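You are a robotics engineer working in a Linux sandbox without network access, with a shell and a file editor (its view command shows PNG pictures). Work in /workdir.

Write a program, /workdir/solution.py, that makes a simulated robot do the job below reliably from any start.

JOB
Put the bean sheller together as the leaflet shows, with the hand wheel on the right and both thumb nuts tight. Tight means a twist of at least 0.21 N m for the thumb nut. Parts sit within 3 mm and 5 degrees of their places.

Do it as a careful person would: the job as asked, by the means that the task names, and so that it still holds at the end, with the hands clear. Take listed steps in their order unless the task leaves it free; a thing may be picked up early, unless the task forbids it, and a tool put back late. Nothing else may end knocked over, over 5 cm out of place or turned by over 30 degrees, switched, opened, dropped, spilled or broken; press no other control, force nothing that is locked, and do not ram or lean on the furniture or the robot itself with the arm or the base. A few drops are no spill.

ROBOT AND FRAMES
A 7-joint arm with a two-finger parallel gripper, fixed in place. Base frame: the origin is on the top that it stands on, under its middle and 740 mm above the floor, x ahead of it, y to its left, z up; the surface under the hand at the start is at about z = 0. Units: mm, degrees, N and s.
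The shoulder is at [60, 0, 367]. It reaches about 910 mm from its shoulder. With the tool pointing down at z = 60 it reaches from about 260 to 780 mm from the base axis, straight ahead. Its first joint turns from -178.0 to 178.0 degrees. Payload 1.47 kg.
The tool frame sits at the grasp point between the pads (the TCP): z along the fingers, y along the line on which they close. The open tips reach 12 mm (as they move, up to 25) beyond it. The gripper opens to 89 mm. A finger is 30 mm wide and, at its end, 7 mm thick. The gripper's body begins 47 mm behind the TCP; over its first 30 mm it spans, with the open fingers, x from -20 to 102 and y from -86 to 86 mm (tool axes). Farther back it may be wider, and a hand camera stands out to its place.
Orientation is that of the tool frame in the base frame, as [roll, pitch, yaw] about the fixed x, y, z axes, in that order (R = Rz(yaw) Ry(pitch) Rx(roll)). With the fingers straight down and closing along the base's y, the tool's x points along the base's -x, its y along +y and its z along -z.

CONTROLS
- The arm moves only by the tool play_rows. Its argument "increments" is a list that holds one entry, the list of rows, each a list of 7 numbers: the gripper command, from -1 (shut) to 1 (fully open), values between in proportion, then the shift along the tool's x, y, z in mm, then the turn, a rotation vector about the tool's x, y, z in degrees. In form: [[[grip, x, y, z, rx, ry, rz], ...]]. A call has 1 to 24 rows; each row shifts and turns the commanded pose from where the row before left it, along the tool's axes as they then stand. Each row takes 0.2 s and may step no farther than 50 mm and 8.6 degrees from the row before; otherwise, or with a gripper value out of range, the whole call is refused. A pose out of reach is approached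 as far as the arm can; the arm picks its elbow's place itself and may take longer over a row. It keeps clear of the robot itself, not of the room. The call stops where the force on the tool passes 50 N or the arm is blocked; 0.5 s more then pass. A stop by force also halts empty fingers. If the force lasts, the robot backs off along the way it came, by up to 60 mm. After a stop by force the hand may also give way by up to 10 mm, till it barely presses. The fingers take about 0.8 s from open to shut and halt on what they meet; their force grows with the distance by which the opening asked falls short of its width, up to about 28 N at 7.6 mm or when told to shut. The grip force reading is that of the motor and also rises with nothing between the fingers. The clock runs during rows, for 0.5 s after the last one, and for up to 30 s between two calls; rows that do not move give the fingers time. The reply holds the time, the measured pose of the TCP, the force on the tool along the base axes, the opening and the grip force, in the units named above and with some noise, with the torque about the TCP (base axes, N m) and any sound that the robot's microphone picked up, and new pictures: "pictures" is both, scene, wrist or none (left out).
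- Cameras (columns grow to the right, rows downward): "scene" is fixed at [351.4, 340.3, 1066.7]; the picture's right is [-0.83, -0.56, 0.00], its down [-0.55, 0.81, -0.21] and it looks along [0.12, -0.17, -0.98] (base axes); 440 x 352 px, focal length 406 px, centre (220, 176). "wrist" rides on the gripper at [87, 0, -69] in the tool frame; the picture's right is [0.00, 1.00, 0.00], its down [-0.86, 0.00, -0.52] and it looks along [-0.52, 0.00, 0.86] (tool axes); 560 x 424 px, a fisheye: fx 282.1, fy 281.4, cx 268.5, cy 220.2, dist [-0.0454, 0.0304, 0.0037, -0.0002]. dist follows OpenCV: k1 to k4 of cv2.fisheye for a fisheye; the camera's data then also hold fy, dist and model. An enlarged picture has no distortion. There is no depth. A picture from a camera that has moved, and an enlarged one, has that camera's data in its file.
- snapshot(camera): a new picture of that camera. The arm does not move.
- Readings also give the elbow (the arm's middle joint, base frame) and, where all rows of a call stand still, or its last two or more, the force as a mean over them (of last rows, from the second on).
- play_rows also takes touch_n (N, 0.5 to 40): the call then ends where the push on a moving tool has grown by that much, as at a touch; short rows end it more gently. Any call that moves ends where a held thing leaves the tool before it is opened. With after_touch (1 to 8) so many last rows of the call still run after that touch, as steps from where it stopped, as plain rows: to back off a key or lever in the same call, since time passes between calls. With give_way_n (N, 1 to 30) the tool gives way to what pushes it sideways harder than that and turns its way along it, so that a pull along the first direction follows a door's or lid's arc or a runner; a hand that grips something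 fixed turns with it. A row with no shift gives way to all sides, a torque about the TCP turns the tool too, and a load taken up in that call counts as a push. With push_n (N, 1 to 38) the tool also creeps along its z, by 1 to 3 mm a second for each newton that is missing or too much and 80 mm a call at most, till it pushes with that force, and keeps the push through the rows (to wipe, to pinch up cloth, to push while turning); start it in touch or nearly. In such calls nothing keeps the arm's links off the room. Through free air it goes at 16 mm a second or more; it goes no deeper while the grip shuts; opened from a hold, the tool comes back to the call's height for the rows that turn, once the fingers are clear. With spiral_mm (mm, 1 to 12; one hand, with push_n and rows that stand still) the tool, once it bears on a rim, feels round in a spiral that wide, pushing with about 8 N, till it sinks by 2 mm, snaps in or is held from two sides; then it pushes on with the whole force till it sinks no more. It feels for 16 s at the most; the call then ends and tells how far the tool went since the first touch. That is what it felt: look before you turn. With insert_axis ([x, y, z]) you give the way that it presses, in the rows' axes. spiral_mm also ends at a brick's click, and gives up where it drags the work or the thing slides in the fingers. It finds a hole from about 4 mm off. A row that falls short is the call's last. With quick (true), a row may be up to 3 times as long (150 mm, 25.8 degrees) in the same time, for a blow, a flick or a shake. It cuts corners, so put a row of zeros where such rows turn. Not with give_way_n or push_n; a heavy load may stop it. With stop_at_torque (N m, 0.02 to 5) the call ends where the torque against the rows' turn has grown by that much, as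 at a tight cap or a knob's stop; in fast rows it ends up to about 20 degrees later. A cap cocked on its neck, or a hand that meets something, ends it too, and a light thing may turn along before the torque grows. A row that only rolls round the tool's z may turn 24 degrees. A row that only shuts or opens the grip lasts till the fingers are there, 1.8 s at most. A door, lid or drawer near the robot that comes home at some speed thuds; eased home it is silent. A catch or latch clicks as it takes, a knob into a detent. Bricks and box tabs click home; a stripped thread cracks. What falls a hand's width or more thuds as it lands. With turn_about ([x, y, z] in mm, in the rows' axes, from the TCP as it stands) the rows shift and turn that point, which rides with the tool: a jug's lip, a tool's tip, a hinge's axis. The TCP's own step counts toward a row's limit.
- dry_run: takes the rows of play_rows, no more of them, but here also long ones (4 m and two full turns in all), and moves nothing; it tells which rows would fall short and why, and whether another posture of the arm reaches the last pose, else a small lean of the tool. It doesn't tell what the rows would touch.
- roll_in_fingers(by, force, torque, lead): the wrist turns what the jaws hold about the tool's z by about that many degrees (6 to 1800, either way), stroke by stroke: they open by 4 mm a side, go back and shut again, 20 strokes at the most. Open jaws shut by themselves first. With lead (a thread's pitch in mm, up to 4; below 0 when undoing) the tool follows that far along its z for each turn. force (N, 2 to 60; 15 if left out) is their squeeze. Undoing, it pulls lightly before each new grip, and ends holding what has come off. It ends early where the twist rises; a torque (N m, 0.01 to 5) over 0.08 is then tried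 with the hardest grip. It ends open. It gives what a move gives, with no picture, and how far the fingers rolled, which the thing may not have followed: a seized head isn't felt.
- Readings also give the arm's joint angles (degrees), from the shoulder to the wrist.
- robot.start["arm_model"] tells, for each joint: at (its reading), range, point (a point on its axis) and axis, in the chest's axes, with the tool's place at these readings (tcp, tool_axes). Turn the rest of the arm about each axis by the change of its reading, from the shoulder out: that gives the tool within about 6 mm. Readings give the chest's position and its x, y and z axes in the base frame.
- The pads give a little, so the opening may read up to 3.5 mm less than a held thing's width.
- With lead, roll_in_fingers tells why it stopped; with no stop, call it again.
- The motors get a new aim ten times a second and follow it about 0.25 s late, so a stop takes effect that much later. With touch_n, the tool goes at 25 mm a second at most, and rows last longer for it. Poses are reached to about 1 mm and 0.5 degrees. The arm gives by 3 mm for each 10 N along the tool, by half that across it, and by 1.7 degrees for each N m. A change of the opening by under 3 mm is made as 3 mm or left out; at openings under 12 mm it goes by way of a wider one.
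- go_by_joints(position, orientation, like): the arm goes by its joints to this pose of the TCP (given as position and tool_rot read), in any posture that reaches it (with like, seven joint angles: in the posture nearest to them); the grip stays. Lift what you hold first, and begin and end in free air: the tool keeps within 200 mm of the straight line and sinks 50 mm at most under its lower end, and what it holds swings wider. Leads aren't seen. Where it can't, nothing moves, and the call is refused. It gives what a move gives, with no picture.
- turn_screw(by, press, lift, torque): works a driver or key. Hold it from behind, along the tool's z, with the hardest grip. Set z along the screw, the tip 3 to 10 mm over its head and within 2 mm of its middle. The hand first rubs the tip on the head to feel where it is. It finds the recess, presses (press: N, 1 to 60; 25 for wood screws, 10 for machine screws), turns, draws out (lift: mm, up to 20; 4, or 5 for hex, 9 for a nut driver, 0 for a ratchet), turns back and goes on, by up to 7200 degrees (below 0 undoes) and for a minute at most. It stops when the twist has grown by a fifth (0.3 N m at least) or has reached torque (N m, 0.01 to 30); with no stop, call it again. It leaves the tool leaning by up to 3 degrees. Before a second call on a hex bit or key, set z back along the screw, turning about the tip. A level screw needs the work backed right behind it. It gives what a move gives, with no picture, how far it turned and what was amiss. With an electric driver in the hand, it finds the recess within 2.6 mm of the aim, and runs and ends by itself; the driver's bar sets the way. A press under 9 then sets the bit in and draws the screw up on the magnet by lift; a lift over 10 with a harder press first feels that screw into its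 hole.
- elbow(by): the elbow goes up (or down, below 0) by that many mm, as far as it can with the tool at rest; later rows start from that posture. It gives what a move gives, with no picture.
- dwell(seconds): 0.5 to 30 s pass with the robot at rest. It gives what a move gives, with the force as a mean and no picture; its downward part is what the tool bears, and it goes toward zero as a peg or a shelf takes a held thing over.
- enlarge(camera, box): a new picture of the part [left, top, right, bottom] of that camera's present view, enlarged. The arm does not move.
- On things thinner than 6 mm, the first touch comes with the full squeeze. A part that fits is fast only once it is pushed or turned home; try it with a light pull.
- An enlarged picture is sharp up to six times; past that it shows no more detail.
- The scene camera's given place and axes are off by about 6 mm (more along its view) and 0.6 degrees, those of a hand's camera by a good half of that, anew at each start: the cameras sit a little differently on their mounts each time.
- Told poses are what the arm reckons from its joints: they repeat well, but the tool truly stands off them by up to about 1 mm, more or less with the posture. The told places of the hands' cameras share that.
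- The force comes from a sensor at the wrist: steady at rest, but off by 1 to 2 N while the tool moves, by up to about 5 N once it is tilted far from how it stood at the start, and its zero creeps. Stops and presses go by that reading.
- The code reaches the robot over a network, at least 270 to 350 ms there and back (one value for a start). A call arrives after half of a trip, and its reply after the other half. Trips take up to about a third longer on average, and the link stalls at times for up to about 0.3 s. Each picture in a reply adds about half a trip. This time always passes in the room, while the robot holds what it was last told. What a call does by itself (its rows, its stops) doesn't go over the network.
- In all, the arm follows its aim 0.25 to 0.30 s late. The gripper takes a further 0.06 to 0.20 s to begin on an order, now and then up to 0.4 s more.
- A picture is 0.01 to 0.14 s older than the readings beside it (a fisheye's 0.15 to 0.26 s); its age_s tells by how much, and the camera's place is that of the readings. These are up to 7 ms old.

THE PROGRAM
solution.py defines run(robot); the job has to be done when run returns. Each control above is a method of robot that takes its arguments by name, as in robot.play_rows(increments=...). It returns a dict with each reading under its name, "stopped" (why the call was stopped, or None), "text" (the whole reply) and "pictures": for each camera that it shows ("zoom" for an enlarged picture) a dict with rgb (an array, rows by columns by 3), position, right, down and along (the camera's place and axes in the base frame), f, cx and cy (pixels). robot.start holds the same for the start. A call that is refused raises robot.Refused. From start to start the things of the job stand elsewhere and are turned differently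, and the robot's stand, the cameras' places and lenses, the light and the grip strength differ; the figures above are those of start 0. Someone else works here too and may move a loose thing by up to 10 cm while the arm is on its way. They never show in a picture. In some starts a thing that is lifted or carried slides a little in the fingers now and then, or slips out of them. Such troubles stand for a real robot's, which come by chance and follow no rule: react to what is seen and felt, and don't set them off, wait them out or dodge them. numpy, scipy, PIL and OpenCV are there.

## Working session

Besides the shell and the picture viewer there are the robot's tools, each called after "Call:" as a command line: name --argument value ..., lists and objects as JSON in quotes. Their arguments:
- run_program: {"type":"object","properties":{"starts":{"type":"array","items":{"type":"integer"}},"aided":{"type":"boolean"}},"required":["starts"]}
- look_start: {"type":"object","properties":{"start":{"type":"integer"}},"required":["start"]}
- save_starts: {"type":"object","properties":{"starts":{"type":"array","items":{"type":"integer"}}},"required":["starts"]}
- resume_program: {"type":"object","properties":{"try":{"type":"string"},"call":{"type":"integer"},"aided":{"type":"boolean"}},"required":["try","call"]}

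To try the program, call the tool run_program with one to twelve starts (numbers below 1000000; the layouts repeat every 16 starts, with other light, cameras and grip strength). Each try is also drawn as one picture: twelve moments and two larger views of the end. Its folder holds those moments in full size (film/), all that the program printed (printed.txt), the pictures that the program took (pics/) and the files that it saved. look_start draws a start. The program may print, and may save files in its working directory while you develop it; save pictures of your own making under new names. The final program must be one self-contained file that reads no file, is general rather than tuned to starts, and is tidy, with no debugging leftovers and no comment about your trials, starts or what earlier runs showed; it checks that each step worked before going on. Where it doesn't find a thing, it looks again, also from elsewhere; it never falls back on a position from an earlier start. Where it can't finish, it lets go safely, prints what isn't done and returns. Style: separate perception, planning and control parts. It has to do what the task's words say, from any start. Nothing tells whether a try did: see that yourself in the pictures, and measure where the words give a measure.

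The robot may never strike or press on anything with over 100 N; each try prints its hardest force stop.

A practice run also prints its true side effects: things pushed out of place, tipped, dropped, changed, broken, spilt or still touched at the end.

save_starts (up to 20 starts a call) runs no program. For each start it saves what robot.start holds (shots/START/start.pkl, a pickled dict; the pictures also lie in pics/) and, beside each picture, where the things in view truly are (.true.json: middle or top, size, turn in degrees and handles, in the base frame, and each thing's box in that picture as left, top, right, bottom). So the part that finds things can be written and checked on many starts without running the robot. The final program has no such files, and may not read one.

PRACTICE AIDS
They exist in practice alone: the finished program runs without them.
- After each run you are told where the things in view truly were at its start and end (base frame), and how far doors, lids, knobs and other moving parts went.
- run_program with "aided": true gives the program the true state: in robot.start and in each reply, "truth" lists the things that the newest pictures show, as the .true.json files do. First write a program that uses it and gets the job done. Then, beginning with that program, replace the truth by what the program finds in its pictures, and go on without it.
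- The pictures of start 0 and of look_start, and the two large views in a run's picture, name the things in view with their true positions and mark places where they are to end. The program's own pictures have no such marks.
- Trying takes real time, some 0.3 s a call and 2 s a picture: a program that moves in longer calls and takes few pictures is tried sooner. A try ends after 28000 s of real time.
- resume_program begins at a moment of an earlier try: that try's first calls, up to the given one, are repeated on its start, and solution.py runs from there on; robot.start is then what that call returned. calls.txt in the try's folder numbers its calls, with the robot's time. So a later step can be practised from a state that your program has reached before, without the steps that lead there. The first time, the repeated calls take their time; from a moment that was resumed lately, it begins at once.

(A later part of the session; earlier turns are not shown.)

```bash
cd /workdir && cat src/60_job.py; cat dev/tap.py dev/few.py build.py lg.sh
```

```text
# --------------------------------------------------------------------------
# The job
# --------------------------------------------------------------------------

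class Job:
    ATTEMPTS = 14
    FIRM_PUSH = 42.0
    SNUG, TIGHT_ENOUGH, TIGHT = 0.12, 0.26, 0.33  # N m
    FEELING_OFFSETS = [(0, 0), (0, 0), (0.8, 0), (-0.8, 0), (0, 1), (0, -1), (1.6, 0), (-1.6, 0)]

    def __init__(self, robot):
        self.arm, self.world = Arm(robot), World()
        self.scout = Scout(self.arm, self.world)
        self.in_doubt, self.tried = True, []

    def assemble(self):
        """Build the parts in, in the leaflet's order, and return the seats that are not done."""
        for done, seat in enumerate(SEATS):
            if not self.fill(seat):
                return SEATS[done:]
        return []

    def fill(self, seat):
        for _ in range(self.ATTEMPTS):
            try:
                if self.in_doubt:
                    self.take_stock(seat)
                if seat not in self.world.built:
                    self.bring(seat)
                if seat in self.world.built:
                    self.secure(seat)
                    return True
            except Trouble as trouble:
                print(f"{seat.name}: {trouble}")
                self.in_doubt = True
        return False

    def take_stock(self, seat):
        """Get the hand empty and see how things stand."""
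        self.back_out()
        with suppress(Trouble):
            self.put_down()
        self.scout.survey(seat)
        self.put_down()
        self.in_doubt = False

    def back_out(self):
        """Go straight up to where the hand is free to travel."""
        self.arm.rise_to(raised(self.arm.aim, self.arm.opening, self.world.load)[2, 3])

    # Moving a part

    def bring(self, seat):
        """Take a part to its seat or, if none lies well for that, lay one down in a better way."""
        world = self.world
        transfer = plan_transfer(world, seat, self.tried)
        if transfer is None:
            world.things, self.tried = [thing for thing in world.things if thing.kind is not seat.kind], []
            raise Trouble(f"no {seat.kind.name} is within reach")
        self.tried.append((transfer.load.grip, transfer.thing.middle))
        self.pick(transfer.thing, transfer.load, transfer.pick)
        self.scout.measure_load()
        self.back_out()
        if transfer.place is None:
            self.put_down()
        else:
            self.build_in(seat, transfer.place)

    def pick(self, thing, load, planned):
        arm, world, name, as_planned = self.arm, self.world, thing.kind.name, inverse(thing.place)

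        def following(tool):
            return thing.place @ as_planned @ tool

        travel(arm, world, planned.joints)
        world.things.remove(thing)
        arm.open_to(load.grip.opening + min(1.5 * planned.spare, 7))
        self.scout.measure(thing)
        try:
            arm.line(following(planned.near))
            self.scout.measure(thing)
            if not arm.line(following(planned.tool), 10, touch_n=5):
                raise Trouble(f"the hand met something on its way to the {name}")
            arm.shut()
            if not -4.5 < arm.opening - load.grip.width < 2.5:
                arm.open_to(max(arm.opening + 5, load.grip.opening))
                raise Trouble(f"the fingers missed the {name}")
            world.load = load
            if not arm.line(shift(z=LIFT) @ following(planned.tool), 6) and arm.stopped and holds(arm, load):
                self.let_go()
                raise Trouble(f"the {name} does not come free")
        finally:
            arm.line(following(planned.hover))
        check_load(arm, world)

    def let_go(self):
        self.arm.open_to(self.world.load.grip.opening)
        self.world.load = None

    def put_down(self):
        """Put what the hand holds, if anything, on a free spot of the table."""
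        arm, world, load = self.arm, self.world, self.world.load
        if load is None:
            return
        planned = plan_putting_down(world, arm.tool)
        if planned is None:
            raise Trouble(f"there is no room to put the {load.kind.name} down")
        travel(arm, world, planned.joints)
        arm.line(planned.near)
        if arm.line(shift(z=6) @ planned.tool, 10, touch_n=4):
            arm.feel_down_to(planned.tool[2, 3] - 14)
        place, kept = arm.tool @ load.place, holds(arm, load)
        self.let_go()
        arm.line(planned.hover)
        if not kept:
            raise Trouble(f"the {load.kind.name} slipped out of the fingers")
        world.things.append(Thing(load.kind, shift(z=-load.kind.shape.lowest(place)) @ place))

    # Building a part in

    def build_in(self, seat, place):
        """Lower the held part to its pose `place` in the frame, feeling about if it does not enter."""
        arm, world = self.arm, self.world
        travel(arm, world, self.way_in(seat, place).joints)
        self.scout.measure_load()
        self.scout.measure(world.frame)
        arm.line(self.way_in(seat, place).hover)
        if not arm.line(shift(z=seat.entry + 6) @ self.seated_tool(place), 10, touch_n=5):
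            check_load(arm, world)
            raise Trouble(f"the {seat.kind.name} met something on its way in")
        aside = 0.0
        for offset in self.FEELING_OFFSETS:
            self.scout.align()
            self.way_in(seat, place)
            if seat.kind is BEARING:
                entered, aside = self.slide_in(seat, place, aside)
            else:
                entered = self.lower(seat, self.seated_tool(shift(*offset) @ place))
            check_load(arm, world)
            if entered:
                self.let_go()
                world.built[seat] = place
                return self.back_out()
            arm.rise_to(self.seated_tool(place)[2, 3] + seat.entry + 6)
        raise Trouble(f"the {seat.kind.name} does not go in")

    def way_in(self, seat, place):
        found = seat_station(Room(self.world, grace=2.5), self.world.frame.place @ place, self.world.load, seat)
        if not found:
            raise Trouble(f"the {seat.kind.name} can't go in as it is held")
        return found

    def seated_tool(self, place):
        return self.world.frame.place @ place @ inverse(self.world.load.place)

    def lower(self, seat, seated):
        """Go down towards the tool's pose for the seated part, and tell whether the part went in."""
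        arm = self.arm
        arm.sink_to(shift(z=seat.entry + 1) @ seated, self.world.load.place[:3, 3], (0.4, 0.4))
        arm.feel_down_to(seated[2, 3] - 1.5)
        return arm.tool[2, 3] - seated[2, 3] < seat.entered

    def slide_in(self, seat, place, aside):
        """Push a bearing into its slot, `aside` mm along the frame from where the pictures put that.

        Its flanges have half a millimetre of play on the posts. One that lands on a post stalls and bears
        off the middle; the result then is False, with the offset to try next.
        """
        arm, frame = self.arm, self.world.frame.place
        seated, mouth = self.seated_tool(shift(aside) @ place), carry(frame @ place, seat.entry * Z)
        arm.sink_to(shift(z=seat.entry - 2) @ seated, self.world.load.place[:3, 3], (0.25, 0.7))
        arm.tare(readings=3)
        depths, levers, stalled = [0.0] * 3, [], False
        while depths[-1] < 11 and len(levers) < 25 and not stalled:
            arm.push_on(1.5, 0.5)
            depths.append(seated[2, 3] + seat.entry - arm.tool[2, 3])
            levers.append(arm.lever(mouth) @ frame[:3, 0])
            stalled = arm.push[2] > self.FIRM_PUSH or arm.push[2] > 21 and depths[-1] - depths[-4] < 0.45
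        arm.ease_off()
        if not stalled:
            self.scout.measure_load()
            seated = self.seated_tool(place)
            if arm.tool[2, 3] - seated[2, 3] < seat.entered:
                deepest = deepest_push(Room(self.world), seated, self.world.load)
                arm.push_down(seated[2, 3] + deepest, self.FIRM_PUSH, slowly_below=seated[2, 3] + 6)
                arm.ease_off()
                return True, aside
        return False, np.clip(aside + 0.5 * np.sign(np.mean(levers[-3:])), -1.5, 1.5)

    def secure(self, seat):
        """See that a part sits right, after pressing it home or tightening it if it needs that."""
        found, height = self.inspect(seat)
        if seat.kind is NUT and height < seat.entered:
            self.tighten(seat)
            found, height = self.inspect(seat)
        elif seat.kind is BEARING and 1.2 < height < seat.entry - 3:
            self.press_home(seat, height)
            found, height = self.inspect(seat)
        if height > max(seat.entered, 4):
            del self.world.built[seat]
            self.world.things.append(Thing(seat.kind, found))
        if height > 2.8:
            raise Trouble(f"it stands {height:.0f} mm too high")

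    def inspect(self, seat):
        """The pose of the part in a seat, and how high it stands over its place."""
        world, middle = self.world, seat.kind.shape.middle
        fit = self.scout.inspect(seat, world.built[seat])
        if fit.support < CONVINCING:
            del world.built[seat]
            raise Trouble("it is not in its place")
        return fit.place, (carry(fit.place, middle) - carry(world.frame.place @ world.built[seat], middle))[2]

    def press_home(self, seat, height):
        arm, world = self.arm, self.world
        found = press_station(Room(world, seat), world.frame.place @ world.built[seat], arm.joints)
        if not found:
            raise Trouble("the fingers can't reach it to press it")
        travel(arm, world, found.joints)
        arm.open_to(PRESS_OPENING)
        ready = shift(z=max(height, seat.entry - BEARING_HEIGHT) + 2) @ found.tool
        arm.line(shift(z=6) @ ready, 10, touch_n=5)
        arm.sink_to(ready, tip_reach(PRESS_OPENING) * Z, (0.4, 1.0))
        arm.feel_down_to(found.tool[2, 3] - 3)
        arm.push_down(found.tool[2, 3] - 3, self.FIRM_PUSH, slowly_below=found.tool[2, 3] + 5)
        arm.ease_off()
        arm.open_to(PRESS_OPENING + 6)
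        arm.line(found.hover)
        arm.open_to(30)

    # Tightening a nut

    def tighten(self, seat):
        arm, world = self.arm, self.world
        start, sweep = plan_strokes(Room(world), world.frame.place @ seat.place)
        if not start:
            raise Trouble("the fingers can't reach it to turn it")
        travel(arm, world, start.joints)
        arm.open_to(NUT_OPENING)
        if not arm.line(start.tool, 5, touch_n=5):
            raise Trouble("the fingers do not go round it")
        snug = False
        for _ in range(int(3600 / sweep) + 6):
            arm.tare()
            arm.shut()
            if arm.opening < 20:
                break
            if snug:
                twist_held = self.draw_up(sweep)
                snug = twist_held > self.SNUG / 2
                if twist_held >= self.TIGHT_ENOUGH:
                    arm.open_to(NUT_OPENING)
                    return self.back_out()
            else:
                snug = not arm.roll(sweep, 1.3 * sweep / 360, stop_at_torque=self.SNUG)
            arm.open_to(NUT_OPENING)
            arm.roll_back(start.tool)
        arm.open_to(NUT_OPENING)
        raise Trouble("it does not get tight")

    def draw_up(self, sweep):
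        """Turn on in small steps until the nut is tight, and return the greatest twist that it held."""
        most = 0.0
        for _ in range(min(int(sweep / 3), 16)):
            self.arm.roll(3)
            most = max(most, self.arm.push[5])
            if most >= self.TIGHT:
                break
        return most

    # Leaving

    def withdraw(self):
        """Put down what is still held, if need be on whatever is under it, and take the hand well clear."""
        arm = self.arm
        self.back_out()
        with suppress(Trouble):
            self.put_down()
        if self.world.load:
            arm.feel_down_to(0)
            self.let_go()
            self.back_out()
        arm.rise_to(arm.aim[2, 3] + 100)


def run(robot):
    job = Job(robot)
    undone = job.assemble()
    job.withdraw()
    if undone:
        print("Not done:", ", ".join(seat.name for seat in undone))
    else:
        print("The bean sheller is assembled and both thumb nuts are tight.")


import pickle,traceback,time
np.set_printoptions(suppress=True,precision=2,linewidth=190)
KN={'sheller frame':FRAME,'roller bearing':BEARING,'drive roller':DRIVE_ROLLER,'pressure roller':PRESSURE_ROLLER,'feed chute':CHUTE,'finger guard':GUARD,'thumb nut':NUT,'sheller leaflet':LEAFLET,'roller rest':REST}
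def PT(t,z=0): return shift(t['centre'][0],t['centre'][1],z)@turn(Z,t['yaw'])
import resource
LOG=open('log.txt','w');CALLS=open('calls.pkl','wb');TAP=None
def log(*a): print(f'#{TAP.n} p{TAP.pics-1}',*a,file=LOG,flush=True)
def six(a,b,axes=np.eye(3),pivot=None):
    d=offset_between(a,b,a[:3,3] if pivot is None else pivot);return np.r_[d[:3]@axes,np.degrees(d[3:]@axes)].round(1)
class Tap:
    def __init__(s,r): s.r=r;s.start=r.start;s.Refused=r.Refused;s.n=0;s.pics=0;pickle.dump(('start',{},r.start,''),CALLS);s.last=r.start;s.truth=None;s.tag='';s.known={}
    def __getattr__(s,name):
        def f(**k):
            try: r=getattr(s.r,name)(**k)
            except s.r.Refused as e: pickle.dump((name,k,None,s.tag),CALLS);log('   REFUSED',name,str(e)[:200]);raise
            s.n+=1;pickle.dump((name,k,r,s.tag),CALLS);CALLS.flush()
            if name=='go_by_joints':
                d=np.abs(np.array(r['joint angles'])-k['like']).max();m=np.linalg.norm(np.array(r['position'])-k['position']);dt=r['clock']-s.last['clock']
                if d>8 or m>2.5 or 'refus' in r['text']: log('   SWING',np.round(s.last['joint angles']),np.round(k['like']),np.round(r['joint angles']),round(m,1),round(dt,1))
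            if 'position' in r: s.last=r
            l=s.last
            if r.get('pictures'):
                s.truth=r.get('truth')
                for t in s.truth or []:
                    if t['name'] in KN: s.known[(t['name'],tuple(np.round(np.array(t['centre'])/3)))]=t
            s.pics+=len(r.get('pictures',{}))
            if r.get('stopped') and 'as much as was asked' not in r['stopped'] and 'amount asked' not in r['stopped']: log('   STOP',name,r['stopped'][:110],r.get('force'),r.get('position'),r.get('grip_width'))
            for key in r:
                if 'sound' in key or 'heard' in key or 'micro' in key:
                    if r[key]: log('   SOUND',r[key])
            return r
        return f
def watch(cls,name,after=None,before=None):
    inner=getattr(cls,name)
    def f(s,*a,**k):
        old,TAP.tag=TAP.tag,name;b=before(s,*a) if before else None
        try: r=inner(s,*a,**k)
        except Trouble as e: log(' TROUBLE in',name,e);raise
        finally: TAP.tag=old
        if after and ((out:=after(s,r,b,*a)) or name!='put_down'): log(' ',name,*out)
        return r
    setattr(cls,name,f)
LAST=[]
_refine=refine
def refine(*a,**k):
    f=_refine(*a,**k);LAST.append(round(f.support,2));return f
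def sup():
    r=list(LAST);LAST.clear();return r if len(r)<4 else max(r)
watch(Scout,'measure',lambda s,r,b,th:(th.kind.name,six(b,th.place,b[:3,:3]),sup()),lambda s,th:(LAST.clear(),th.place)[1])
watch(Scout,'measure_load',lambda s,r,b:(six(b,s.world.load.place),sup()),lambda s:(LAST.clear(),s.world.load.place)[1])
watch(Scout,'align',lambda s,r,b:(six(b[0],s.world.load.place),six(b[1],s.world.frame.place,b[1][:3,:3]),sup()),lambda s:(LAST.clear(),s.world.load.place,s.world.frame.place)[1:])
watch(Scout,'inspect',lambda s,r,b,seat,pl:(six(s.world.frame.place@pl,r.place,s.world.frame.place[:3,:3]),round(r.support,2),[(t['centre'][2],t['tilt']) for t in TAP.truth or [] if KN.get(t['name']) is seat.kind and np.linalg.norm(t['centre']-carry(s.world.frame.place@seat.place,seat.kind.shape.middle))<20]),lambda *a:LAST.clear())
watch(Scout,'calibrate',lambda s,r,b:(six(np.eye(4),s.arm.camera.mount),))
watch(Job,'fill',None,lambda s,seat,*_:log('SEAT',seat.name,TAP.last['clock']))
watch(Job,'pick',lambda s,r,b,th,ld,st:(th.middle.round(),'lean',round(angle_between(th.place[:3,2],Z)),'tilt',round(tilt(st.tool)),'cost',round(st.cost,1),'spare',round(st.spare),'w',ld.grip.width,s.arm.opening,st.joints.round()))
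watch(Job,'lower',lambda s,r,b,seat,T:(r,six(T,s.arm.tool,s.world.frame.place[:3,:3]),s.arm.push[:3].round(),s.arm.joints.round()))
watch(Job,'put_down',lambda s,r,b:(s.world.things[-1].middle.round(),'lean',round(angle_between(s.world.things[-1].place[:3,2],Z)),'tilt',round(tilt(s.arm.tool))) if b else (),lambda s:s.world.load)
watch(Job,'press_home',lambda *a:())
watch(Job,'draw_up',lambda s,r,b,sw:(round(r,2),sw))
watch(Job,'tighten',lambda s,*a:())
watch(Arm,'sink_to',lambda s,r,b,T,p,play:(((carry(s.tool,p)-carry(T,p))@turn(Z,heading(T[:3,1]))[:3,:3]).round(1),TAP.n-b),lambda *a:TAP.n)
def thing_of(t):
    k=KN[t['name']];c=t['centre']
    if k is DRIVE_ROLLER: T=PT(t,36)@shift(-8) if c[2]>33 else PT(t)@k.lying(k.resting[0])
    elif k is PRESSURE_ROLLER: T=PT(t,c[2])
    else: T=PT(t,t['foot_top_z'][0])
    return Thing(k,T)
def err(th):
    c=[t for t in TAP.known.values() if KN[t['name']] is th.kind]
    if not c: return f'{th.middle.round()} z-axis {th.place[2,2]:.1f}'
    t=min(c,key=lambda t:np.linalg.norm(th.middle[:2]-t['centre'][:2]));o=thing_of(t);per={NUT:1,FRAME:360,GUARD:360,DRIVE_ROLLER:360,LEAFLET:360}.get(th.kind,180)
    d=np.r_[th.middle-o.middle,(heading(th.place[:3,0])-t['yaw']+per/2)%per-per/2,angle_between(th.place[:3,2],o.place[:3,2])]
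    return ' '.join(f'{x:.0f}' for x in d)+(f' TILT {t}' if t['tilt']>12 else '')+(' BAD' if np.abs(d).max()>4.5 and th.kind is not LEAFLET else '')
AG=[]
_agreement=agreement
def agreement(*a):
    r=_agreement(*a);AG.append(r);return r
def best_after(s,r,b,kind,fits,views,labels):
    good=[f for f in fits if f.support>.35]
    rows=sorted(((f.support+c+d,f.support,c,d,angle_between(f.place[:3,2],Z)) for f,c,d in zip(good,AG[0::2],AG[1::2])),reverse=True)
    return kind.name,len(views),(carry(fits[0].place,kind.shape.middle).round() if fits else ''),' | '.join(' '.join(f'{x:.2f}' for x in row[1:4])+f' t{row[4]:.0f}' for row in rows[:3]),'->',(f't{angle_between(r.place[:3,2],Z):.0f} '+err(r)) if r else None
watch(Chart,'_best',best_after,lambda *a:(LAST.clear(),AG.clear()))
def survey_after(s,r,b,k):
    w=s.world;near=min([round(sh.distance(carry(t.place,t.kind.shape.skin)).min()) for sh,_ in w.clutter for t in w.things if t.kind is not LEAFLET] or [0])
    return TAP.last['clock'],'lacking',[k.name for k in s.KINDS if w.lacking(k)],'leaflets',[err(t) for t in w.of_kind(LEAFLET)],'frame',err(w.frame),'kept',sum(t in b for t in w.things),'clutter',len(w.clutter),near,'walls',[(round(heading(n)),round(o)) for n,o in w.walls]
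watch(Scout,'survey',survey_after,lambda s,*a:(TAP.known.clear(),list(s.world.things))[1])
watch(Scout,'look');watch(Scout,'find')
STEPS=[]
_lever=Arm.lever
def lever(s,p):
    r=_lever(s,p);STEPS.append((s.tool[2,3],s.push[:3].copy(),r));return r
Arm.lever=lever
def slide_after(s,r,b,seat,pl,aside):
    A=s.world.frame.place[:3,:3];T=b
    return r[0],'aside',round(aside,1),' '.join(f'{T[2,3]+seat.entry-z:.1f}:{f[2]:.0f}'+(f'/{l@A[:,0]:.0f}' if f[2]>14 else '') for z,f,l in STEPS if f[2]>5)
watch(Job,'slide_in',slide_after,lambda s,seat,pl,aside:(STEPS.clear(),s.seated_tool(pl))[1])
watch(Job,'bring');watch(Job,'take_stock')
watch(Arm,'push_down',lambda s,r,b,h,*_:(round(s.tool[2,3]-h,1),s.push[:3].round(),s.opening))
STATES=open('states.pkl','wb')
def snap(w,arm):
    return dict(things=[(t.kind.name,t.place.copy()) for t in w.things],built=[(SEATS.index(k),v.copy()) for k,v in w.built.items()],
      load=None if not w.load else (w.load.kind.name,w.load.place.copy(),w.load.kind.grips.index(w.load.grip)),mount=arm.camera.mount.copy(),tool=arm.tool.copy(),opening=arm.opening,joints=arm.joints.copy(),pics=TAP.pics,call=TAP.n,
      clutter=[(sh.low,sh.high) for sh,_ in w.clutter],edges=w.table_edges,walls=w.walls)
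def dump(cls,name):
    inner=getattr(cls,name)
    def f(s,*a,**k):
        b=snap(s.world,s.arm);r=None;sc=getattr(s,'scout',s)
        arg=((a[0].kind.name,a[0].place.copy()) if name=='measure' else (SEATS.index(a[0]),a[1]) if name=='inspect' else SEATS.index(a[0]) if name in('bring','survey') else None)
        try: r=inner(s,*a,**k);return r
        finally:
            pickle.dump((name,arg,b,snap(s.world,s.arm),r.place if name=='inspect' and r else sc.palette and sc.palette.table),STATES);STATES.flush()
    setattr(cls,name,f)
for n in ('measure','measure_load','align','inspect','survey'): dump(Scout,n)
dump(Job,'bring');dump(Job,'put_down')
_run=run
def run(robot):
    global TAP
    TAP=Tap(robot)
    try: _run(TAP)
    except Exception: log(traceback.format_exc()[-1500:]);print('crash')
    log('END',TAP.last['clock'],'cpu',round(time.process_time()),'MB',resource.getrusage(resource.RUSAGE_SELF).ru_maxrss//1024)


Job.ATTEMPTS=4
import sys,glob
files=sorted(glob.glob('src/*.py'))
extra=sys.argv[1:]
open('solution.py','w').write(''.join(open(f).read() for f in files+extra))
#!/bin/bash
# lg.sh RUN START [from-regex] [max lines]
grep -vE "SWING|TROUBLE in (bring|find|survey|take_stock|align)|  measure |push_down|calibrate" runs/$1_start$2/log.txt | awk '!/recognise/ || /TILT|BAD/' | sed 's/stopped in row [0-9]*: //; s/; the commanded pose is now the measured one//; s/\. / /g; s/  */ /g; s/\[ /[/g; s/leaflets .* frame/frame/; s/ walls.*//; s/'"'"'//g' | awk -v p="${3:-.}" '$0~p{f=1} f' | cut -c1-${5:-220} | head -${4:-60}
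```

```bash
cd /workdir && printf '\n\nJob.ATTEMPTS=6\n' > dev/few.py && python3 build.py dev/tap.py dev/few.py && python3 -c "import ast;ast.parse(open('solution.py').read())" && free -m && df -h /workdir | tail -1
```

```text
               total        used        free      shared  buff/cache   available
Mem:            3984         329        3705          13         147        3655
Swap:              0           0           0
/dev/vda        252G  8.5G   73G  11% /
```

Call:
run_program --starts '[176,177,178,179,180,181]' --aided true

```text
start 176: the program ran to its end; ended at 1404 s after 901 calls; force stops 0; side effects: none; picture: runs/031_start176/film.png
truly, at the start (base frame, mm): sheller frame middle [534.0, 58.0, 63.0], turned -47.0 degrees; roller bearing middle [695.0, 324.0, 14.0], turned 43.0 degrees; roller bearing middle [589.0, 334.0, 14.0], turned -30.0 degrees; roller bearing middle [429.0, 160.0, 14.0], turned 96.0 degrees; roller bearing middle [665.0, 284.0, 14.0], turned 123.0 degrees; drive roller middle [317.0, -58.0, 36.0], turned -162.0 degrees; pressure roller middle [347.0, -124.0, 36.0], turned -162.0 degrees; feed chute middle [572.0, 457.0, 37.0], turned 125.0 degrees; finger guard middle [822.0, 234.0, 18.0], turned -138.0 degrees; thumb nut middle [524.0, -281.0, 9.0], turned -11.0 degrees; thumb nut middle [483.0, -226.0, 9.0], turned -27.0 degrees
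truly, at the end (base frame, mm): sheller frame middle [534.0, 58.0, 63.0], turned -47.0 degrees; roller bearing middle [500.0, 109.0, 86.0], turned -47.0 degrees; roller bearing middle [500.0, 109.0, 58.0], turned 133.0 degrees; drive roller middle [547.0, 59.0, 63.0], turned -47.0 degrees; pressure roller middle [541.0, 65.0, 91.0], turned 133.0 degrees; feed chute middle [512.0, 38.0, 51.0], turned 134.0 degrees; finger guard middle [544.0, 66.0, 119.0], turned -47.0 degrees; thumb nut middle [596.0, 34.0, 122.0], turned 4.0 degrees; thumb nut middle [515.0, 122.0, 122.0], turned -164.0 degrees; sheller leaflet middle [703.0, -79.0, 133.0], turned -133.0 degrees; roller rest middle [335.0, -89.0, 20.0], turned -162.0 degrees
left lower bearing: the fingers missed the bearing
The bean sheller is assembled and both thumb nuts are tight.

start 177: the program ran to its end; ended at 1438 s after 782 calls; force stops 0; side effects: none; picture: runs/031_start177/film.png
truly, at the start (base frame, mm): sheller frame middle [316.0, 246.0, 63.0], turned -69.0 degrees; roller bearing middle [147.0, 248.0, 14.0], turned 61.0 degrees; roller bearing middle [328.0, 618.0, 14.0], turned -85.0 degrees; roller bearing middle [154.0, 94.0, 14.0], turned 48.0 degrees; roller bearing middle [192.0, 432.0, 14.0], turned -94.0 degrees; drive roller middle [266.0, -93.0, 36.0], turned -78.0 degrees; pressure roller middle [335.0, -70.0, 36.0], turned -78.0 degrees; feed chute middle [212.0, 584.0, 37.0], turned 102.0 degrees; finger guard middle [344.0, 484.0, 18.0], turned 31.0 degrees; thumb nut middle [323.0, 34.0, 9.0], turned -4.0 degrees; thumb nut middle [446.0, -122.0, 9.0], turned -17.0 degrees
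truly, at the end (base frame, mm): sheller frame middle [316.0, 246.0, 63.0], turned -69.0 degrees; roller bearing middle [304.0, 306.0, 86.0], turned 111.0 degrees; roller bearing middle [304.0, 306.0, 58.0], turned -69.0 degrees; roller bearing middle [434.0, -218.0, 14.0], turned 60.0 degrees; drive roller middle [329.0, 242.0, 63.0], turned -69.0 degrees; pressure roller middle [335.0, -70.0, 36.0], turned -78.0 degrees; feed chute middle [212.0, 584.0, 37.0], turned 102.0 degrees; finger guard middle [344.0, 484.0, 18.0], turned 31.0 degrees; thumb nut middle [323.0, 34.0, 9.0], turned -4.0 degrees; thumb nut middle [446.0, -122.0, 9.0], turned -17.0 degrees; onion powder jar middle [324.0, -376.0, 41.0], turned -83.0 degrees; roller rest middle [299.0, -78.0, 20.0], turned -78.0 degrees; celery salt jar middle [244.0, -376.0, 41.0], turned -93.0 degrees; bouillon jar middle [324.0, -454.0, 41.0], turned -88.0 degrees; allspice jar middle [244.0, -454.0, 41.0], turned -92.0 degrees; jar sifter middle [170.0, -385.0, 8.0], turned -90.0 degrees
right upper bearing: the arm has no free way
right upper bearing: the frame or a bearing is not to be seen
right upper bearing: the bearing is not where it was
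Not done: right upper bearing, pressure roller, chute, guard, left thumb nut, right thumb nut

start 178: the program ran to its end; ended at 1176 s after 731 calls; force stops 0; side effects: none; picture: runs/031_start178/film.png
truly, at the start (base frame, mm): sheller frame middle [279.0, 112.0, 63.0], turned -100.0 degrees; roller bearing middle [408.0, 93.0, 14.0], turned -55.0 degrees; roller bearing middle [395.0, 438.0, 14.0], turned -95.0 degrees; roller bearing middle [204.0, 363.0, 14.0], turned -37.0 degrees; roller bearing middle [409.0, 32.0, 14.0], turned -173.0 degrees; drive roller middle [190.0, -127.0, 36.0], turned -77.0 degrees; pressure roller middle [258.0, -103.0, 36.0], turned -77.0 degrees; feed chute middle [355.0, 346.0, 37.0], turned 125.0 degrees; finger guard middle [86.0, 397.0, 18.0], turned -38.0 degrees; thumb nut middle [426.0, -45.0, 9.0], turned 127.0 degrees; thumb nut middle [437.0, -231.0, 9.0], turned 154.0 degrees
truly, at the end (base frame, mm): sheller frame middle [279.0, 111.0, 63.0], turned -100.0 degrees; roller bearing middle [279.0, 51.0, 86.0], turned -100.0 degrees; drive roller middle [288.0, 101.0, 63.0], turned -100.0 degrees; feed chute middle [250.0, 116.0, 51.0], turned 80.0 degrees; finger guard middle [291.0, 109.0, 119.0], turned -99.0 degrees; thumb nut middle [298.0, 47.0, 122.0], turned 129.0 degrees; thumb nut middle [318.0, 166.0, 122.0], turned -107.0 degrees; roller rest middle [224.0, -111.0, 20.0], turned -77.0 degrees; sheller leaflet middle [567.0, 133.0, 133.0], turned -90.0 degrees
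The bean sheller is assembled and both thumb nuts are tight.

start 179: the program ran to its end; ended at 1439 s after 931 calls; force stops 1, the hardest at 50 N; side effects: none; picture: runs/031_start179/film.png
truly, at the start (base frame, mm): sheller frame middle [289.0, -175.0, 63.0], turned -96.0 degrees; roller bearing middle [548.0, 129.0, 14.0], turned -4.0 degrees; roller bearing middle [401.0, 79.0, 14.0], turned -133.0 degrees; roller bearing middle [412.0, 235.0, 14.0], turned -138.0 degrees; roller bearing middle [424.0, 163.0, 14.0], turned -177.0 degrees; drive roller middle [183.0, -394.0, 36.0], turned -94.0 degrees; pressure roller middle [255.0, -391.0, 36.0], turned -94.0 degrees; feed chute middle [263.0, 148.0, 37.0], turned 51.0 degrees; finger guard middle [530.0, 258.0, 18.0], turned 53.0 degrees; thumb nut middle [413.0, -275.0, 9.0], turned -123.0 degrees; thumb nut middle [459.0, -442.0, 9.0], turned 2.0 degrees; sheller leaflet middle [576.0, -150.0, 133.0], turned -90.0 degrees; roller rest middle [219.0, -388.0, 20.0], turned -94.0 degrees
truly, at the end (base frame, mm): sheller frame middle [289.0, -175.0, 63.0], turned -96.0 degrees; roller bearing middle [292.0, -236.0, 86.0], turned -96.0 degrees; drive roller middle [298.0, -184.0, 63.0], turned -96.0 degrees; feed chute middle [259.0, -172.0, 51.0], turned 83.0 degrees; finger guard middle [302.0, -177.0, 119.0], turned -96.0 degrees; thumb nut middle [312.0, -238.0, 122.0], turned 115.0 degrees; thumb nut middle [325.0, -119.0, 122.0], turned 3.0 degrees; roller rest middle [219.0, -388.0, 20.0], turned -94.0 degrees; sheller leaflet middle [576.0, -150.0, 133.0], turned -90.0 degrees
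right upper bearing: it stands 9 mm too high
The bean sheller is assembled and both thumb nuts are tight.

start 180: the program ran to its end; ended at 1468 s after 959 calls; force stops 0; side effects: none; picture: runs/031_start180/film.png
truly, at the start (base frame, mm): sheller frame middle [507.0, 80.0, 63.0], turned -160.0 degrees; roller bearing middle [745.0, 120.0, 14.0], turned 107.0 degrees; roller bearing middle [636.0, 26.0, 14.0], turned -126.0 degrees; roller bearing middle [453.0, 200.0, 14.0], turned -29.0 degrees; roller bearing middle [543.0, 381.0, 14.0], turned -77.0 degrees; drive roller middle [251.0, 23.0, 22.0], turned 31.0 degrees; pressure roller middle [404.0, -124.0, 36.0], turned -138.0 degrees; feed chute middle [642.0, 297.0, 37.0], turned 175.0 degrees; finger guard middle [836.0, 271.0, 18.0], turned -62.0 degrees; thumb nut middle [535.0, -90.0, 9.0], turned -165.0 degrees; thumb nut middle [491.0, -218.0, 9.0], turned 114.0 degrees; roller rest middle [380.0, -97.0, 20.0], turned -138.0 degrees; sheller leaflet middle [723.0, -98.0, 133.0], turned -137.0 degrees
truly, at the end (base frame, mm): sheller frame middle [508.0, 80.0, 63.0], turned -160.0 degrees; roller bearing middle [455.0, 50.0, 86.0], turned -160.0 degrees; drive roller middle [504.0, 68.0, 63.0], turned -160.0 degrees; feed chute middle [497.0, 108.0, 51.0], turned 20.0 degrees; finger guard middle [512.0, 69.0, 119.0], turned -160.0 degrees; thumb nut middle [461.0, 32.0, 122.0], turned 167.0 degrees; thumb nut middle [574.0, 73.0, 122.0], turned 63.0 degrees; roller rest middle [380.0, -97.0, 20.0], turned -138.0 degrees; sheller leaflet middle [723.0, -98.0, 133.0], turned -137.0 degrees
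left thumb nut: the fingers missed the thumb nut
right thumb nut: the thumb nut is not where it was
The bean sheller is assembled and both thumb nuts are tight.

start 181: the program ran to its end; ended at 1594 s after 1105 calls; force stops 0; side effects: none; picture: runs/031_start181/film.png
truly, at the start (base frame, mm): sheller frame middle [291.0, 4.0, 63.0], turned 41.0 degrees; roller bearing middle [461.0, 26.0, 14.0], turned 88.0 degrees; roller bearing middle [591.0, -17.0, 14.0], turned 82.0 degrees; roller bearing middle [640.0, 245.0, 14.0], turned 71.0 degrees; roller bearing middle [486.0, 114.0, 14.0], turned 5.0 degrees; drive roller middle [127.0, -178.0, 21.0], turned -119.0 degrees; pressure roller middle [252.0, -222.0, 36.0], turned -130.0 degrees; feed chute middle [543.0, 226.0, 37.0], turned 62.0 degrees; finger guard middle [788.0, 12.0, 18.0], turned 110.0 degrees; thumb nut middle [382.0, -184.0, 9.0], turned 52.0 degrees; thumb nut middle [367.0, -357.0, 9.0], turned 8.0 degrees; sheller leaflet middle [600.0, -215.0, 133.0], turned -137.0 degrees; roller rest middle [225.0, -199.0, 20.0], turned -130.0 degrees
truly, at the end (base frame, mm): sheller frame middle [285.0, -2.0, 63.0], turned 44.0 degrees; roller bearing middle [321.0, 47.0, 58.0], turned 44.0 degrees; drive roller middle [283.0, 11.0, 63.0], turned 44.0 degrees; feed chute middle [306.0, -23.0, 51.0], turned 44.0 degrees; finger guard middle [277.0, 8.0, 119.0], turned 44.0 degrees; thumb nut middle [221.0, -22.0, 122.0], turned -72.0 degrees; thumb nut middle [307.0, 61.0, 122.0], turned -35.0 degrees; roller rest middle [225.0, -199.0, 20.0], turned -131.0 degrees; sheller leaflet middle [600.0, -215.0, 133.0], turned -137.0 degrees
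drive roller: the drive roller does not go in
drive roller: the drive roller is not where it was
left upper bearing: the bearing can't go in as it is held
The bean sheller is assembled and both thumb nuts are tight.
```

```bash
cd /workdir && sed -i 's/recognise/_best/' lg.sh && ./lg.sh 031 177 "SEAT left upper" 90 260
```

```text
#316 p61 SEAT left upper bearing 513.0
#327 p63 pick [146 248 13.] lean 0 tilt 15 cost 0.4 spare 18 w 34.2 34.1 [74 -5 -5 148 2 52 6.]
#329 p64 measure_load [0.4 -1.3 -0.3 -0.6 0.2 -0.8] [0.88]
#336 p64 put_down [163 387 14.] lean 0 tilt 15
#347 p66 pick [164 388 14.] lean 0 tilt 0 cost 0.1 spare 25 w 19.1 18.7 [75 1 0 142 -0 37 90.]
#349 p67 measure_load [-0.7 -1.3 1.9 -0.6 -0.2 -0.1] [0.86]
#353 p68 measure_load [-0 -0.1 1.5 0.2 0.1 -0.1] [0.83]
#358 p70 align [0.5 0.1 0.2 -0 0 0.1] [0.1 1 0.3 0 0 0 ] [0.78, 0.66]
#366 p70 sink_to [-0 -0.2 0.3] 8
#386 p71 measure_load [-0.2 0 -2 -0.4 -2.1 -0 ] [0.81]
#397 p71 slide_in True aside 0.0 5.4:6 5.4:8 5.4:13 5.5:16/-2 5.9:18/2 7.0:20/-0 7.6:22/-2 8.5:24/-3 9.1:26/-1 10.1:26/-0 11.8:27/0
#402 p73 inspect [-0.2 0.1 -0 -1.2 -0.3 0.2] 0.83 [(86.0, 1)]
#402 p73 SEAT right upper bearing 647.9
#417 p75 pick [154 93 13.] lean 0 tilt 60 cost 11.5 spare 1 w 19.1 18.7 [-56 35 32 114 1 92 -158.]
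#419 p76 measure_load [-0.8 -0.8 -0.2 -0.6 -0.7 -0.2] [0.84]
#422 p76 REFUSED go_by_joints it found no way there; nothing moved
#426 p76 REFUSED go_by_joints it found no way there; nothing moved
#431 p76 REFUSED go_by_joints it found no way there; nothing moved
#438 p76 REFUSED go_by_joints it found no way there; nothing moved
#450 p76 put_down [388 -229 14.] lean 0 tilt 61
#450 p76 TROUBLE in pick the arm has no free way
#480 p85 inspect [-0.5 -0.2 -0.6 -1.9 -1.7 -0.3] 0.42 []
#516 p96 inspect [-0.5 -0.1 -0.5 -1.9 -1.2 -0.3] 0.42 []
#615 p129 inspect [-0.6 -0.1 -0.5 -1.8 -1.4 -0.2] 0.42 []
#722 p165 inspect [-0.6 -0.2 -0.8 -1.7 -1.7 -0.3] 0.42 []
#732 p168 _best bearing 3 [388 -229 19.] 0.38 0.46 0.60 t105 | 0.37 0.51 0.56 t170 -> t170 3 1 1 -0 170 BAD
#732 p168 survey 1350.8 lacking [] frame -2 1 -0 -0 0 kept 6 clutter 212 114
#743 p170 pick [392 -230 15.] lean 170 tilt 10 cost 0.5 spare 25 w 19.1 19.1 [-26 11 -4 130 -6 48 144.]
#745 p171 measure_load [0.6 -0.7 -2.2 0.1 -7.8 1.3] [0.51, 0.57, 0.56]
#752 p171 put_down [432 -215 14.] lean 180 tilt 8
#763 p173 pick [435 -216 14.] lean 180 tilt 0 cost 0.0 spare 25 w 19.1 18.7 [-30 7 -0 137 0 36 0.]
#765 p174 measure_load [-0.8 -1.3 0.9 0.1 -1 0.6] [0.65, 0.66, 0.66]
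#772 p174 put_down [433 -215 14.] lean 180 tilt 1
#776 p175 TROUBLE in measure the bearing is not where it was
#776 p175 TROUBLE in pick the bearing is not where it was
#778 p175 END 1437.8 cpu 168 MB 394
```

```bash
cd /workdir && for s in 176 177 178 179 180 181; do echo == $s; grep -E "END|SOUND|STOP|REFUSED|TROUBLE|BAD" runs/031_start$s/log.txt | grep -v "TROUBLE in \(bring\|find\|survey\|take_stock\|fill\)" | cut -c1-230 | head -30; done
```

```text
== 176
#108 p31  TROUBLE in pick the fingers missed the bearing
#539 p91    STOP play_rows stopped in row 8: the held thing left the tool; the commanded pose is now the measured one [0.4, -1.4, 3.1] [582.7, 21.6, 125.0] 12.8
#901 p141 END 1403.5 cpu 64 MB 414
== 177
#43 p12   _best frame 1 [307. 245.  62.] 0.73 0.90 0.50 t0 -> t0 -9 -1 -1 -0 0 BAD
#422 p76    REFUSED go_by_joints it found no way there; nothing moved
#426 p76    REFUSED go_by_joints it found no way there; nothing moved
#431 p76    REFUSED go_by_joints it found no way there; nothing moved
#438 p76    REFUSED go_by_joints it found no way there; nothing moved
#450 p76  TROUBLE in pick the arm has no free way
#732 p168   _best bearing 3 [ 388. -229.   19.] 0.38 0.46 0.60 t105 | 0.37 0.51 0.56 t170 -> t170 3 1 1 -0 170 BAD
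#776 p175  TROUBLE in measure the bearing is not where it was
#776 p175  TROUBLE in pick the bearing is not where it was
#778 p175 END 1437.8 cpu 168 MB 394
== 178
#408 p70    STOP play_rows stopped in row 4: the held thing left the tool; the commanded pose is now the measured one [-0.1, -0.1, 0.9] [278.0, 51.1, 125.5] 12.8
#731 p116 END 1176.0 cpu 50 MB 390
== 179
#37 p10   _best frame 1 [ 289. -180.   62.] 0.65 0.96 0.68 t0 -> t0 0 -5 -1 -0 0 BAD
#524 p72    STOP play_rows stopped in row 2: the held thing left the tool; the commanded pose is now the measured one [-1.7, -1.0, 4.0] [290.8, -239.6, 125.4] 17.7
#530 p72    STOP play_rows stopped in row 2: the held thing left the tool; the commanded pose is now the measured one [-0.5, -0.2, -0.1] [292.5, -236.2, 162.8] 20.1
#583 p84    STOP play_rows stopped in row 7: the force on the tool passed its limit at 50 N (the readings are from after the stop); the c [-1.8, -6.7, -2.4] [291.6, -239.6, 119.6] 15.6
#931 p133 END 1438.8 cpu 52 MB 368
== 180
#44 p12   _best frame 1 [502.  78.  62.] 0.48 0.93 0.84 t0 -> t0 -5 -2 -0 -1 0 BAD
#523 p76    STOP play_rows stopped in row 6: the held thing left the tool; the commanded pose is now the measured one [0.1, -0.1, 1.0] [454.0, 50.1, 125.1] 12.9
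#658 p104  TROUBLE in pick the fingers missed the thumb nut
#704 p119   _best thumb nut 3 [584. -40.  14.] 0.49 0.88 0.57 t180 | 0.35 0.87 0.63 t132 | 0.36 0.85 0.62 t44 -> t44 -1 1 2 -0 44 BAD
#801 p130  TROUBLE in measure the thumb nut is not where it was
#801 p130  TROUBLE in pick the thumb nut is not where it was
#959 p156 END 1468.2 cpu 72 MB 440
== 181
#421 p69  TROUBLE in measure the drive roller is not where it was
#422 p69  TROUBLE in pick the drive roller is not where it was
#469 p84   _best drive roller 3 [475. 295.  21.] 0.58 0.85 0.67 t18 | 0.58 0.84 0.66 t10 | 0.49 0.71 0.52 t26 -> t18 1 -1 -1 -0 16 TILT {'name': 'drive roller', 'centre': [474.0, 296.0, 22.0], 'size': [160.0, 64.0, 64.0], 'yaw': 1
#698 p123    STOP play_rows stopped in row 2: the held thing left the tool; the commanded pose is now the measured one [-0.5, -0.6, 0.5] [321.4, 47.2, 124.8] 13.4
#703 p123    STOP play_rows stopped in row 2: the held thing left the tool; the commanded pose is now the measured one [-1.5, -1.0, 3.3] [321.1, 47.1, 124.9] 13.1
#708 p123    STOP play_rows stopped in row 2: the held thing left the tool; the commanded pose is now the measured one [-2.1, -0.8, 3.2] [320.7, 46.6, 125.1] 13.4
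#715 p123    STOP play_rows stopped in row 5: the held thing left the tool; the commanded pose is now the measured one [-1.1, -1.6, 1.9] [321.4, 46.4, 125.2] 12.8
#858 p153    REFUSED go_by_joints it found no way there; nothing moved
#1104 p170 END 1593.7 cpu 76 MB 400
```

```bash
cd /workdir && grep -n "" runs/031_start177/log.txt | sed -n '/SEAT right upper/,$p' | cut -c1-260 | head -90; cat pv.py st.py
```

```text
87:#402 p73 SEAT right upper bearing 647.9
88:#410 p74   measure bearing [ 1.7 -2.9 -0.6 -0.1 -0.   0.3] [0.8]
89:#413 p75   measure bearing [-0.1  1.  -0.4  0.   0.   0. ] [0.82]
90:#417 p75   pick [154.  93.  13.] lean 0 tilt 60 cost 11.5 spare 1 w 19.1 18.7 [ -56.   35.   32.  114.    1.   92. -158.]
91:#419 p76   measure_load [-0.8 -0.8 -0.2 -0.6 -0.7 -0.2] [0.84]
92:#422 p76    REFUSED go_by_joints it found no way there; nothing moved
93:#426 p76    REFUSED go_by_joints it found no way there; nothing moved
94:#431 p76    REFUSED go_by_joints it found no way there; nothing moved
95:#438 p76    REFUSED go_by_joints it found no way there; nothing moved
96:#450 p76   put_down [ 388. -229.   14.] lean 0 tilt 61
97:#450 p76  TROUBLE in pick the arm has no free way
98:#450 p76  TROUBLE in bring the arm has no free way
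99:#476 p83   _best frame 1 [314. 247.  62.] 0.72 0.65 0.61 t0 -> t0 -2 1 -0 -0 0
100:#479 p84   measure frame [-0.5  0.2 -0.2 -0.1 -0.   0. ] [0.72]
101:#480 p85   inspect [-0.5 -0.2 -0.6 -1.9 -1.7 -0.3] 0.42 []
102:#491 p88    SWING [ 45.   4.   2. 100.  -0.  76.  90.] [ 22.   4.   0. 100.   0.  76.  90.] [ 31.   4. -10. 100.   1.  76.  90.] 0.9 2.1
103:#499 p90    SWING [-26.   4.   0. 100.  -0.  76.  90.] [-50.   4.   0. 100.   0.  76.  90.] [-38.   4. -12. 100.   1.  76.  90.] 1.3 3.0
104:#512 p94   _best frame 1 [314. 247.  62.] 0.73 0.65 0.62 t0 -> t0 -2 1 -0 -0 0
105:#515 p95   measure frame [-0.5 -0.2 -0.3 -0.1 -0.   0. ] [0.73]
106:#516 p96   inspect [-0.5 -0.1 -0.5 -1.9 -1.2 -0.3] 0.42 []
107:#526 p99   _best bearing 3 [ 388. -229.   20.]  -> None
108:#535 p102   _best bearing 3   -> None
109:#545 p105   _best bearing 3 [ 322. -454.   81.]  -> None
110:#554 p108   _best bearing 3 [ 323. -454.   75.]  -> None
111:#563 p111   _best bearing 3 [ 288. -774.   59.]  -> None
112:#572 p114   _best bearing 3 [ 256. -941.    6.]  -> None
113:#581 p117   _best bearing 3 [ 289. -793.   60.]  -> None
114:#611 p127   _best frame 1 [314. 247.  62.] 0.72 0.65 0.63 t0 -> t0 -2 1 -0 -0 0
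115:#614 p128   measure frame [-0.5  0.1 -0.4 -0.1 -0.  -0. ] [0.72]
116:#615 p129   inspect [-0.6 -0.1 -0.5 -1.8 -1.4 -0.2] 0.42 []
117:#624 p132   _best bearing 3 [241. -31.   6.]  -> None
118:#633 p135   _best bearing 3   -> None
119:#642 p138   _best bearing 3 [ 260. -143.   -2.]  -> None
120:#651 p141   _best bearing 3 [ 388. -229.   20.]  -> None
121:#660 p144   _best bearing 3 [ 322. -455.   75.]  -> None
122:#669 p147   _best bearing 3 [ 323. -455.   77.]  -> None
123:#678 p150   _best bearing 3   -> None
124:#687 p153   _best bearing 3 [ 288. -794.   61.]  -> None
125:#687 p153  TROUBLE in survey the frame or a bearing is not to be seen
126:#687 p153  TROUBLE in take_stock the frame or a bearing is not to be seen
127:#718 p163   _best frame 1 [314. 247.  62.] 0.76 0.67 0.61 t0 | 0.43 0.66 0.58 t0 -> t0 -2 1 -0 -0 0
128:#721 p164   measure frame [-0.4 -0.1 -0.4 -0.1 -0.  -0. ] [0.72]
129:#722 p165   inspect [-0.6 -0.2 -0.8 -1.7 -1.7 -0.3] 0.42 []
130:#732 p168   _best bearing 3 [ 388. -229.   19.] 0.38 0.46 0.60 t105 | 0.37 0.51 0.56 t170 -> t170 3 1 1 -0 170 BAD
131:#732 p168   survey 1350.8 lacking [] leaflets ['1 2 1 0 0'] frame -2 1 -0 -0 0 kept 6 clutter 212 114 walls [(-180, -634), (-90, -782)]
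132:#736 p169   measure bearing [-0.6 -0.1  0.   0.  -0.3 -1.4] [0.54]
133:#739 p170   measure bearing [ 0.4  0.2 -0.2  0.1  0.1  0.7] [0.51]
134:#743 p170   pick [ 392. -230.   15.] lean 170 tilt 10 cost 0.5 spare 25 w 19.1 19.1 [-26.  11.  -4. 130.  -6.  48. 144.]
135:#745 p171   measure_load [ 0.6 -0.7 -2.2  0.1 -7.8  1.3] [0.51, 0.57, 0.56]
136:#752 p171   put_down [ 432. -215.   14.] lean 180 tilt 8
137:#756 p172   measure bearing [-0.6 -3.   0.2 -0.1  0.  -1.4] [0.59]
138:#759 p173   measure bearing [-0.1  0.1 -0.  -0.1  0.1  0.2] [0.58]
139:#763 p173   pick [ 435. -216.   14.] lean 180 tilt 0 cost 0.0 spare 25 w 19.1 18.7 [-30.   7.  -0. 137.   0.  36.   0.]
140:#765 p174   measure_load [-0.8 -1.3  0.9  0.1 -1.   0.6] [0.65, 0.66, 0.66]
141:#772 p174   put_down [ 433. -215.   14.] lean 180 tilt 1
142:#776 p175  TROUBLE in measure the bearing is not where it was
143:#776 p175  TROUBLE in pick the bearing is not where it was
144:#776 p175  TROUBLE in bring the bearing is not where it was
145:#778 p175 END 1437.8 cpu 168 MB 394
# pv.py RUN i j k ... -> v/pv.png
from lib import *
S=load(sys.argv[1]);ims=[]
for i in map(int,sys.argv[2:]):
    im=S[i]['rgb'];k=min(500/im.shape[1],400/im.shape[0]);im=cv2.resize((255*(im/255)**.8).astype(np.uint8),None,fx=k,fy=k,interpolation=cv2.INTER_AREA)
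    cv2.putText(im,f"{i} {S[i]['tag']}",(5,18),0,.55,(255,0,0),2);ims.append(im)
save('pv',grid(ims,3))
from lib import *
KINDS={k.name:k for k in (FRAME,REST,LEAFLET,BEARING,DRIVE_ROLLER,PRESSURE_ROLLER,CHUTE,GUARD,NUT)}
def states(run):
    if run<'029': return pickle.load(open(f'/workdir/states/{run}.pkl','rb'))
    f=open(f'/workdir/runs/{run}/states.pkl','rb');out=[]
    while True:
        try: out.append(pickle.load(f))
        except (EOFError,pickle.UnpicklingError): return out
def world_of(s):
    w=World();w.things=[Thing(KINDS[n],p) for n,p in s['things']];w.built={SEATS[i]:p for i,p in s['built']}
    w.clutter=[(Shape([('grey',box(*zip(a,b)))]),np.eye(4)) for a,b in s['clutter']];w.table_edges=s['edges'];w.walls=s['walls']
    if s['load']: k=KINDS[s['load'][0]];w.load=Load(k,s['load'][1],k.grips[min(s['load'][2],len(k.grips)-1)])
    return w
def view(p,mount): return View(p,mount,[(hand_shape(round(p['opening'])),p['tool'])])
def six(a,b,axes=np.eye(3),pivot=None):
    d=offset_between(a,b,a[:3,3] if pivot is None else pivot);return np.r_[d[:3]@axes,np.degrees(d[3:]@axes)].round(1)
def fitim(im,w=500,h=400):
    k=min(w/im.shape[1],h/im.shape[0]);return cv2.resize(im,None,fx=k,fy=k,interpolation=cv2.INTER_AREA)
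def text(im,t): cv2.putText(im,t,(5,18),0,.5,(255,0,0),2);return im
```

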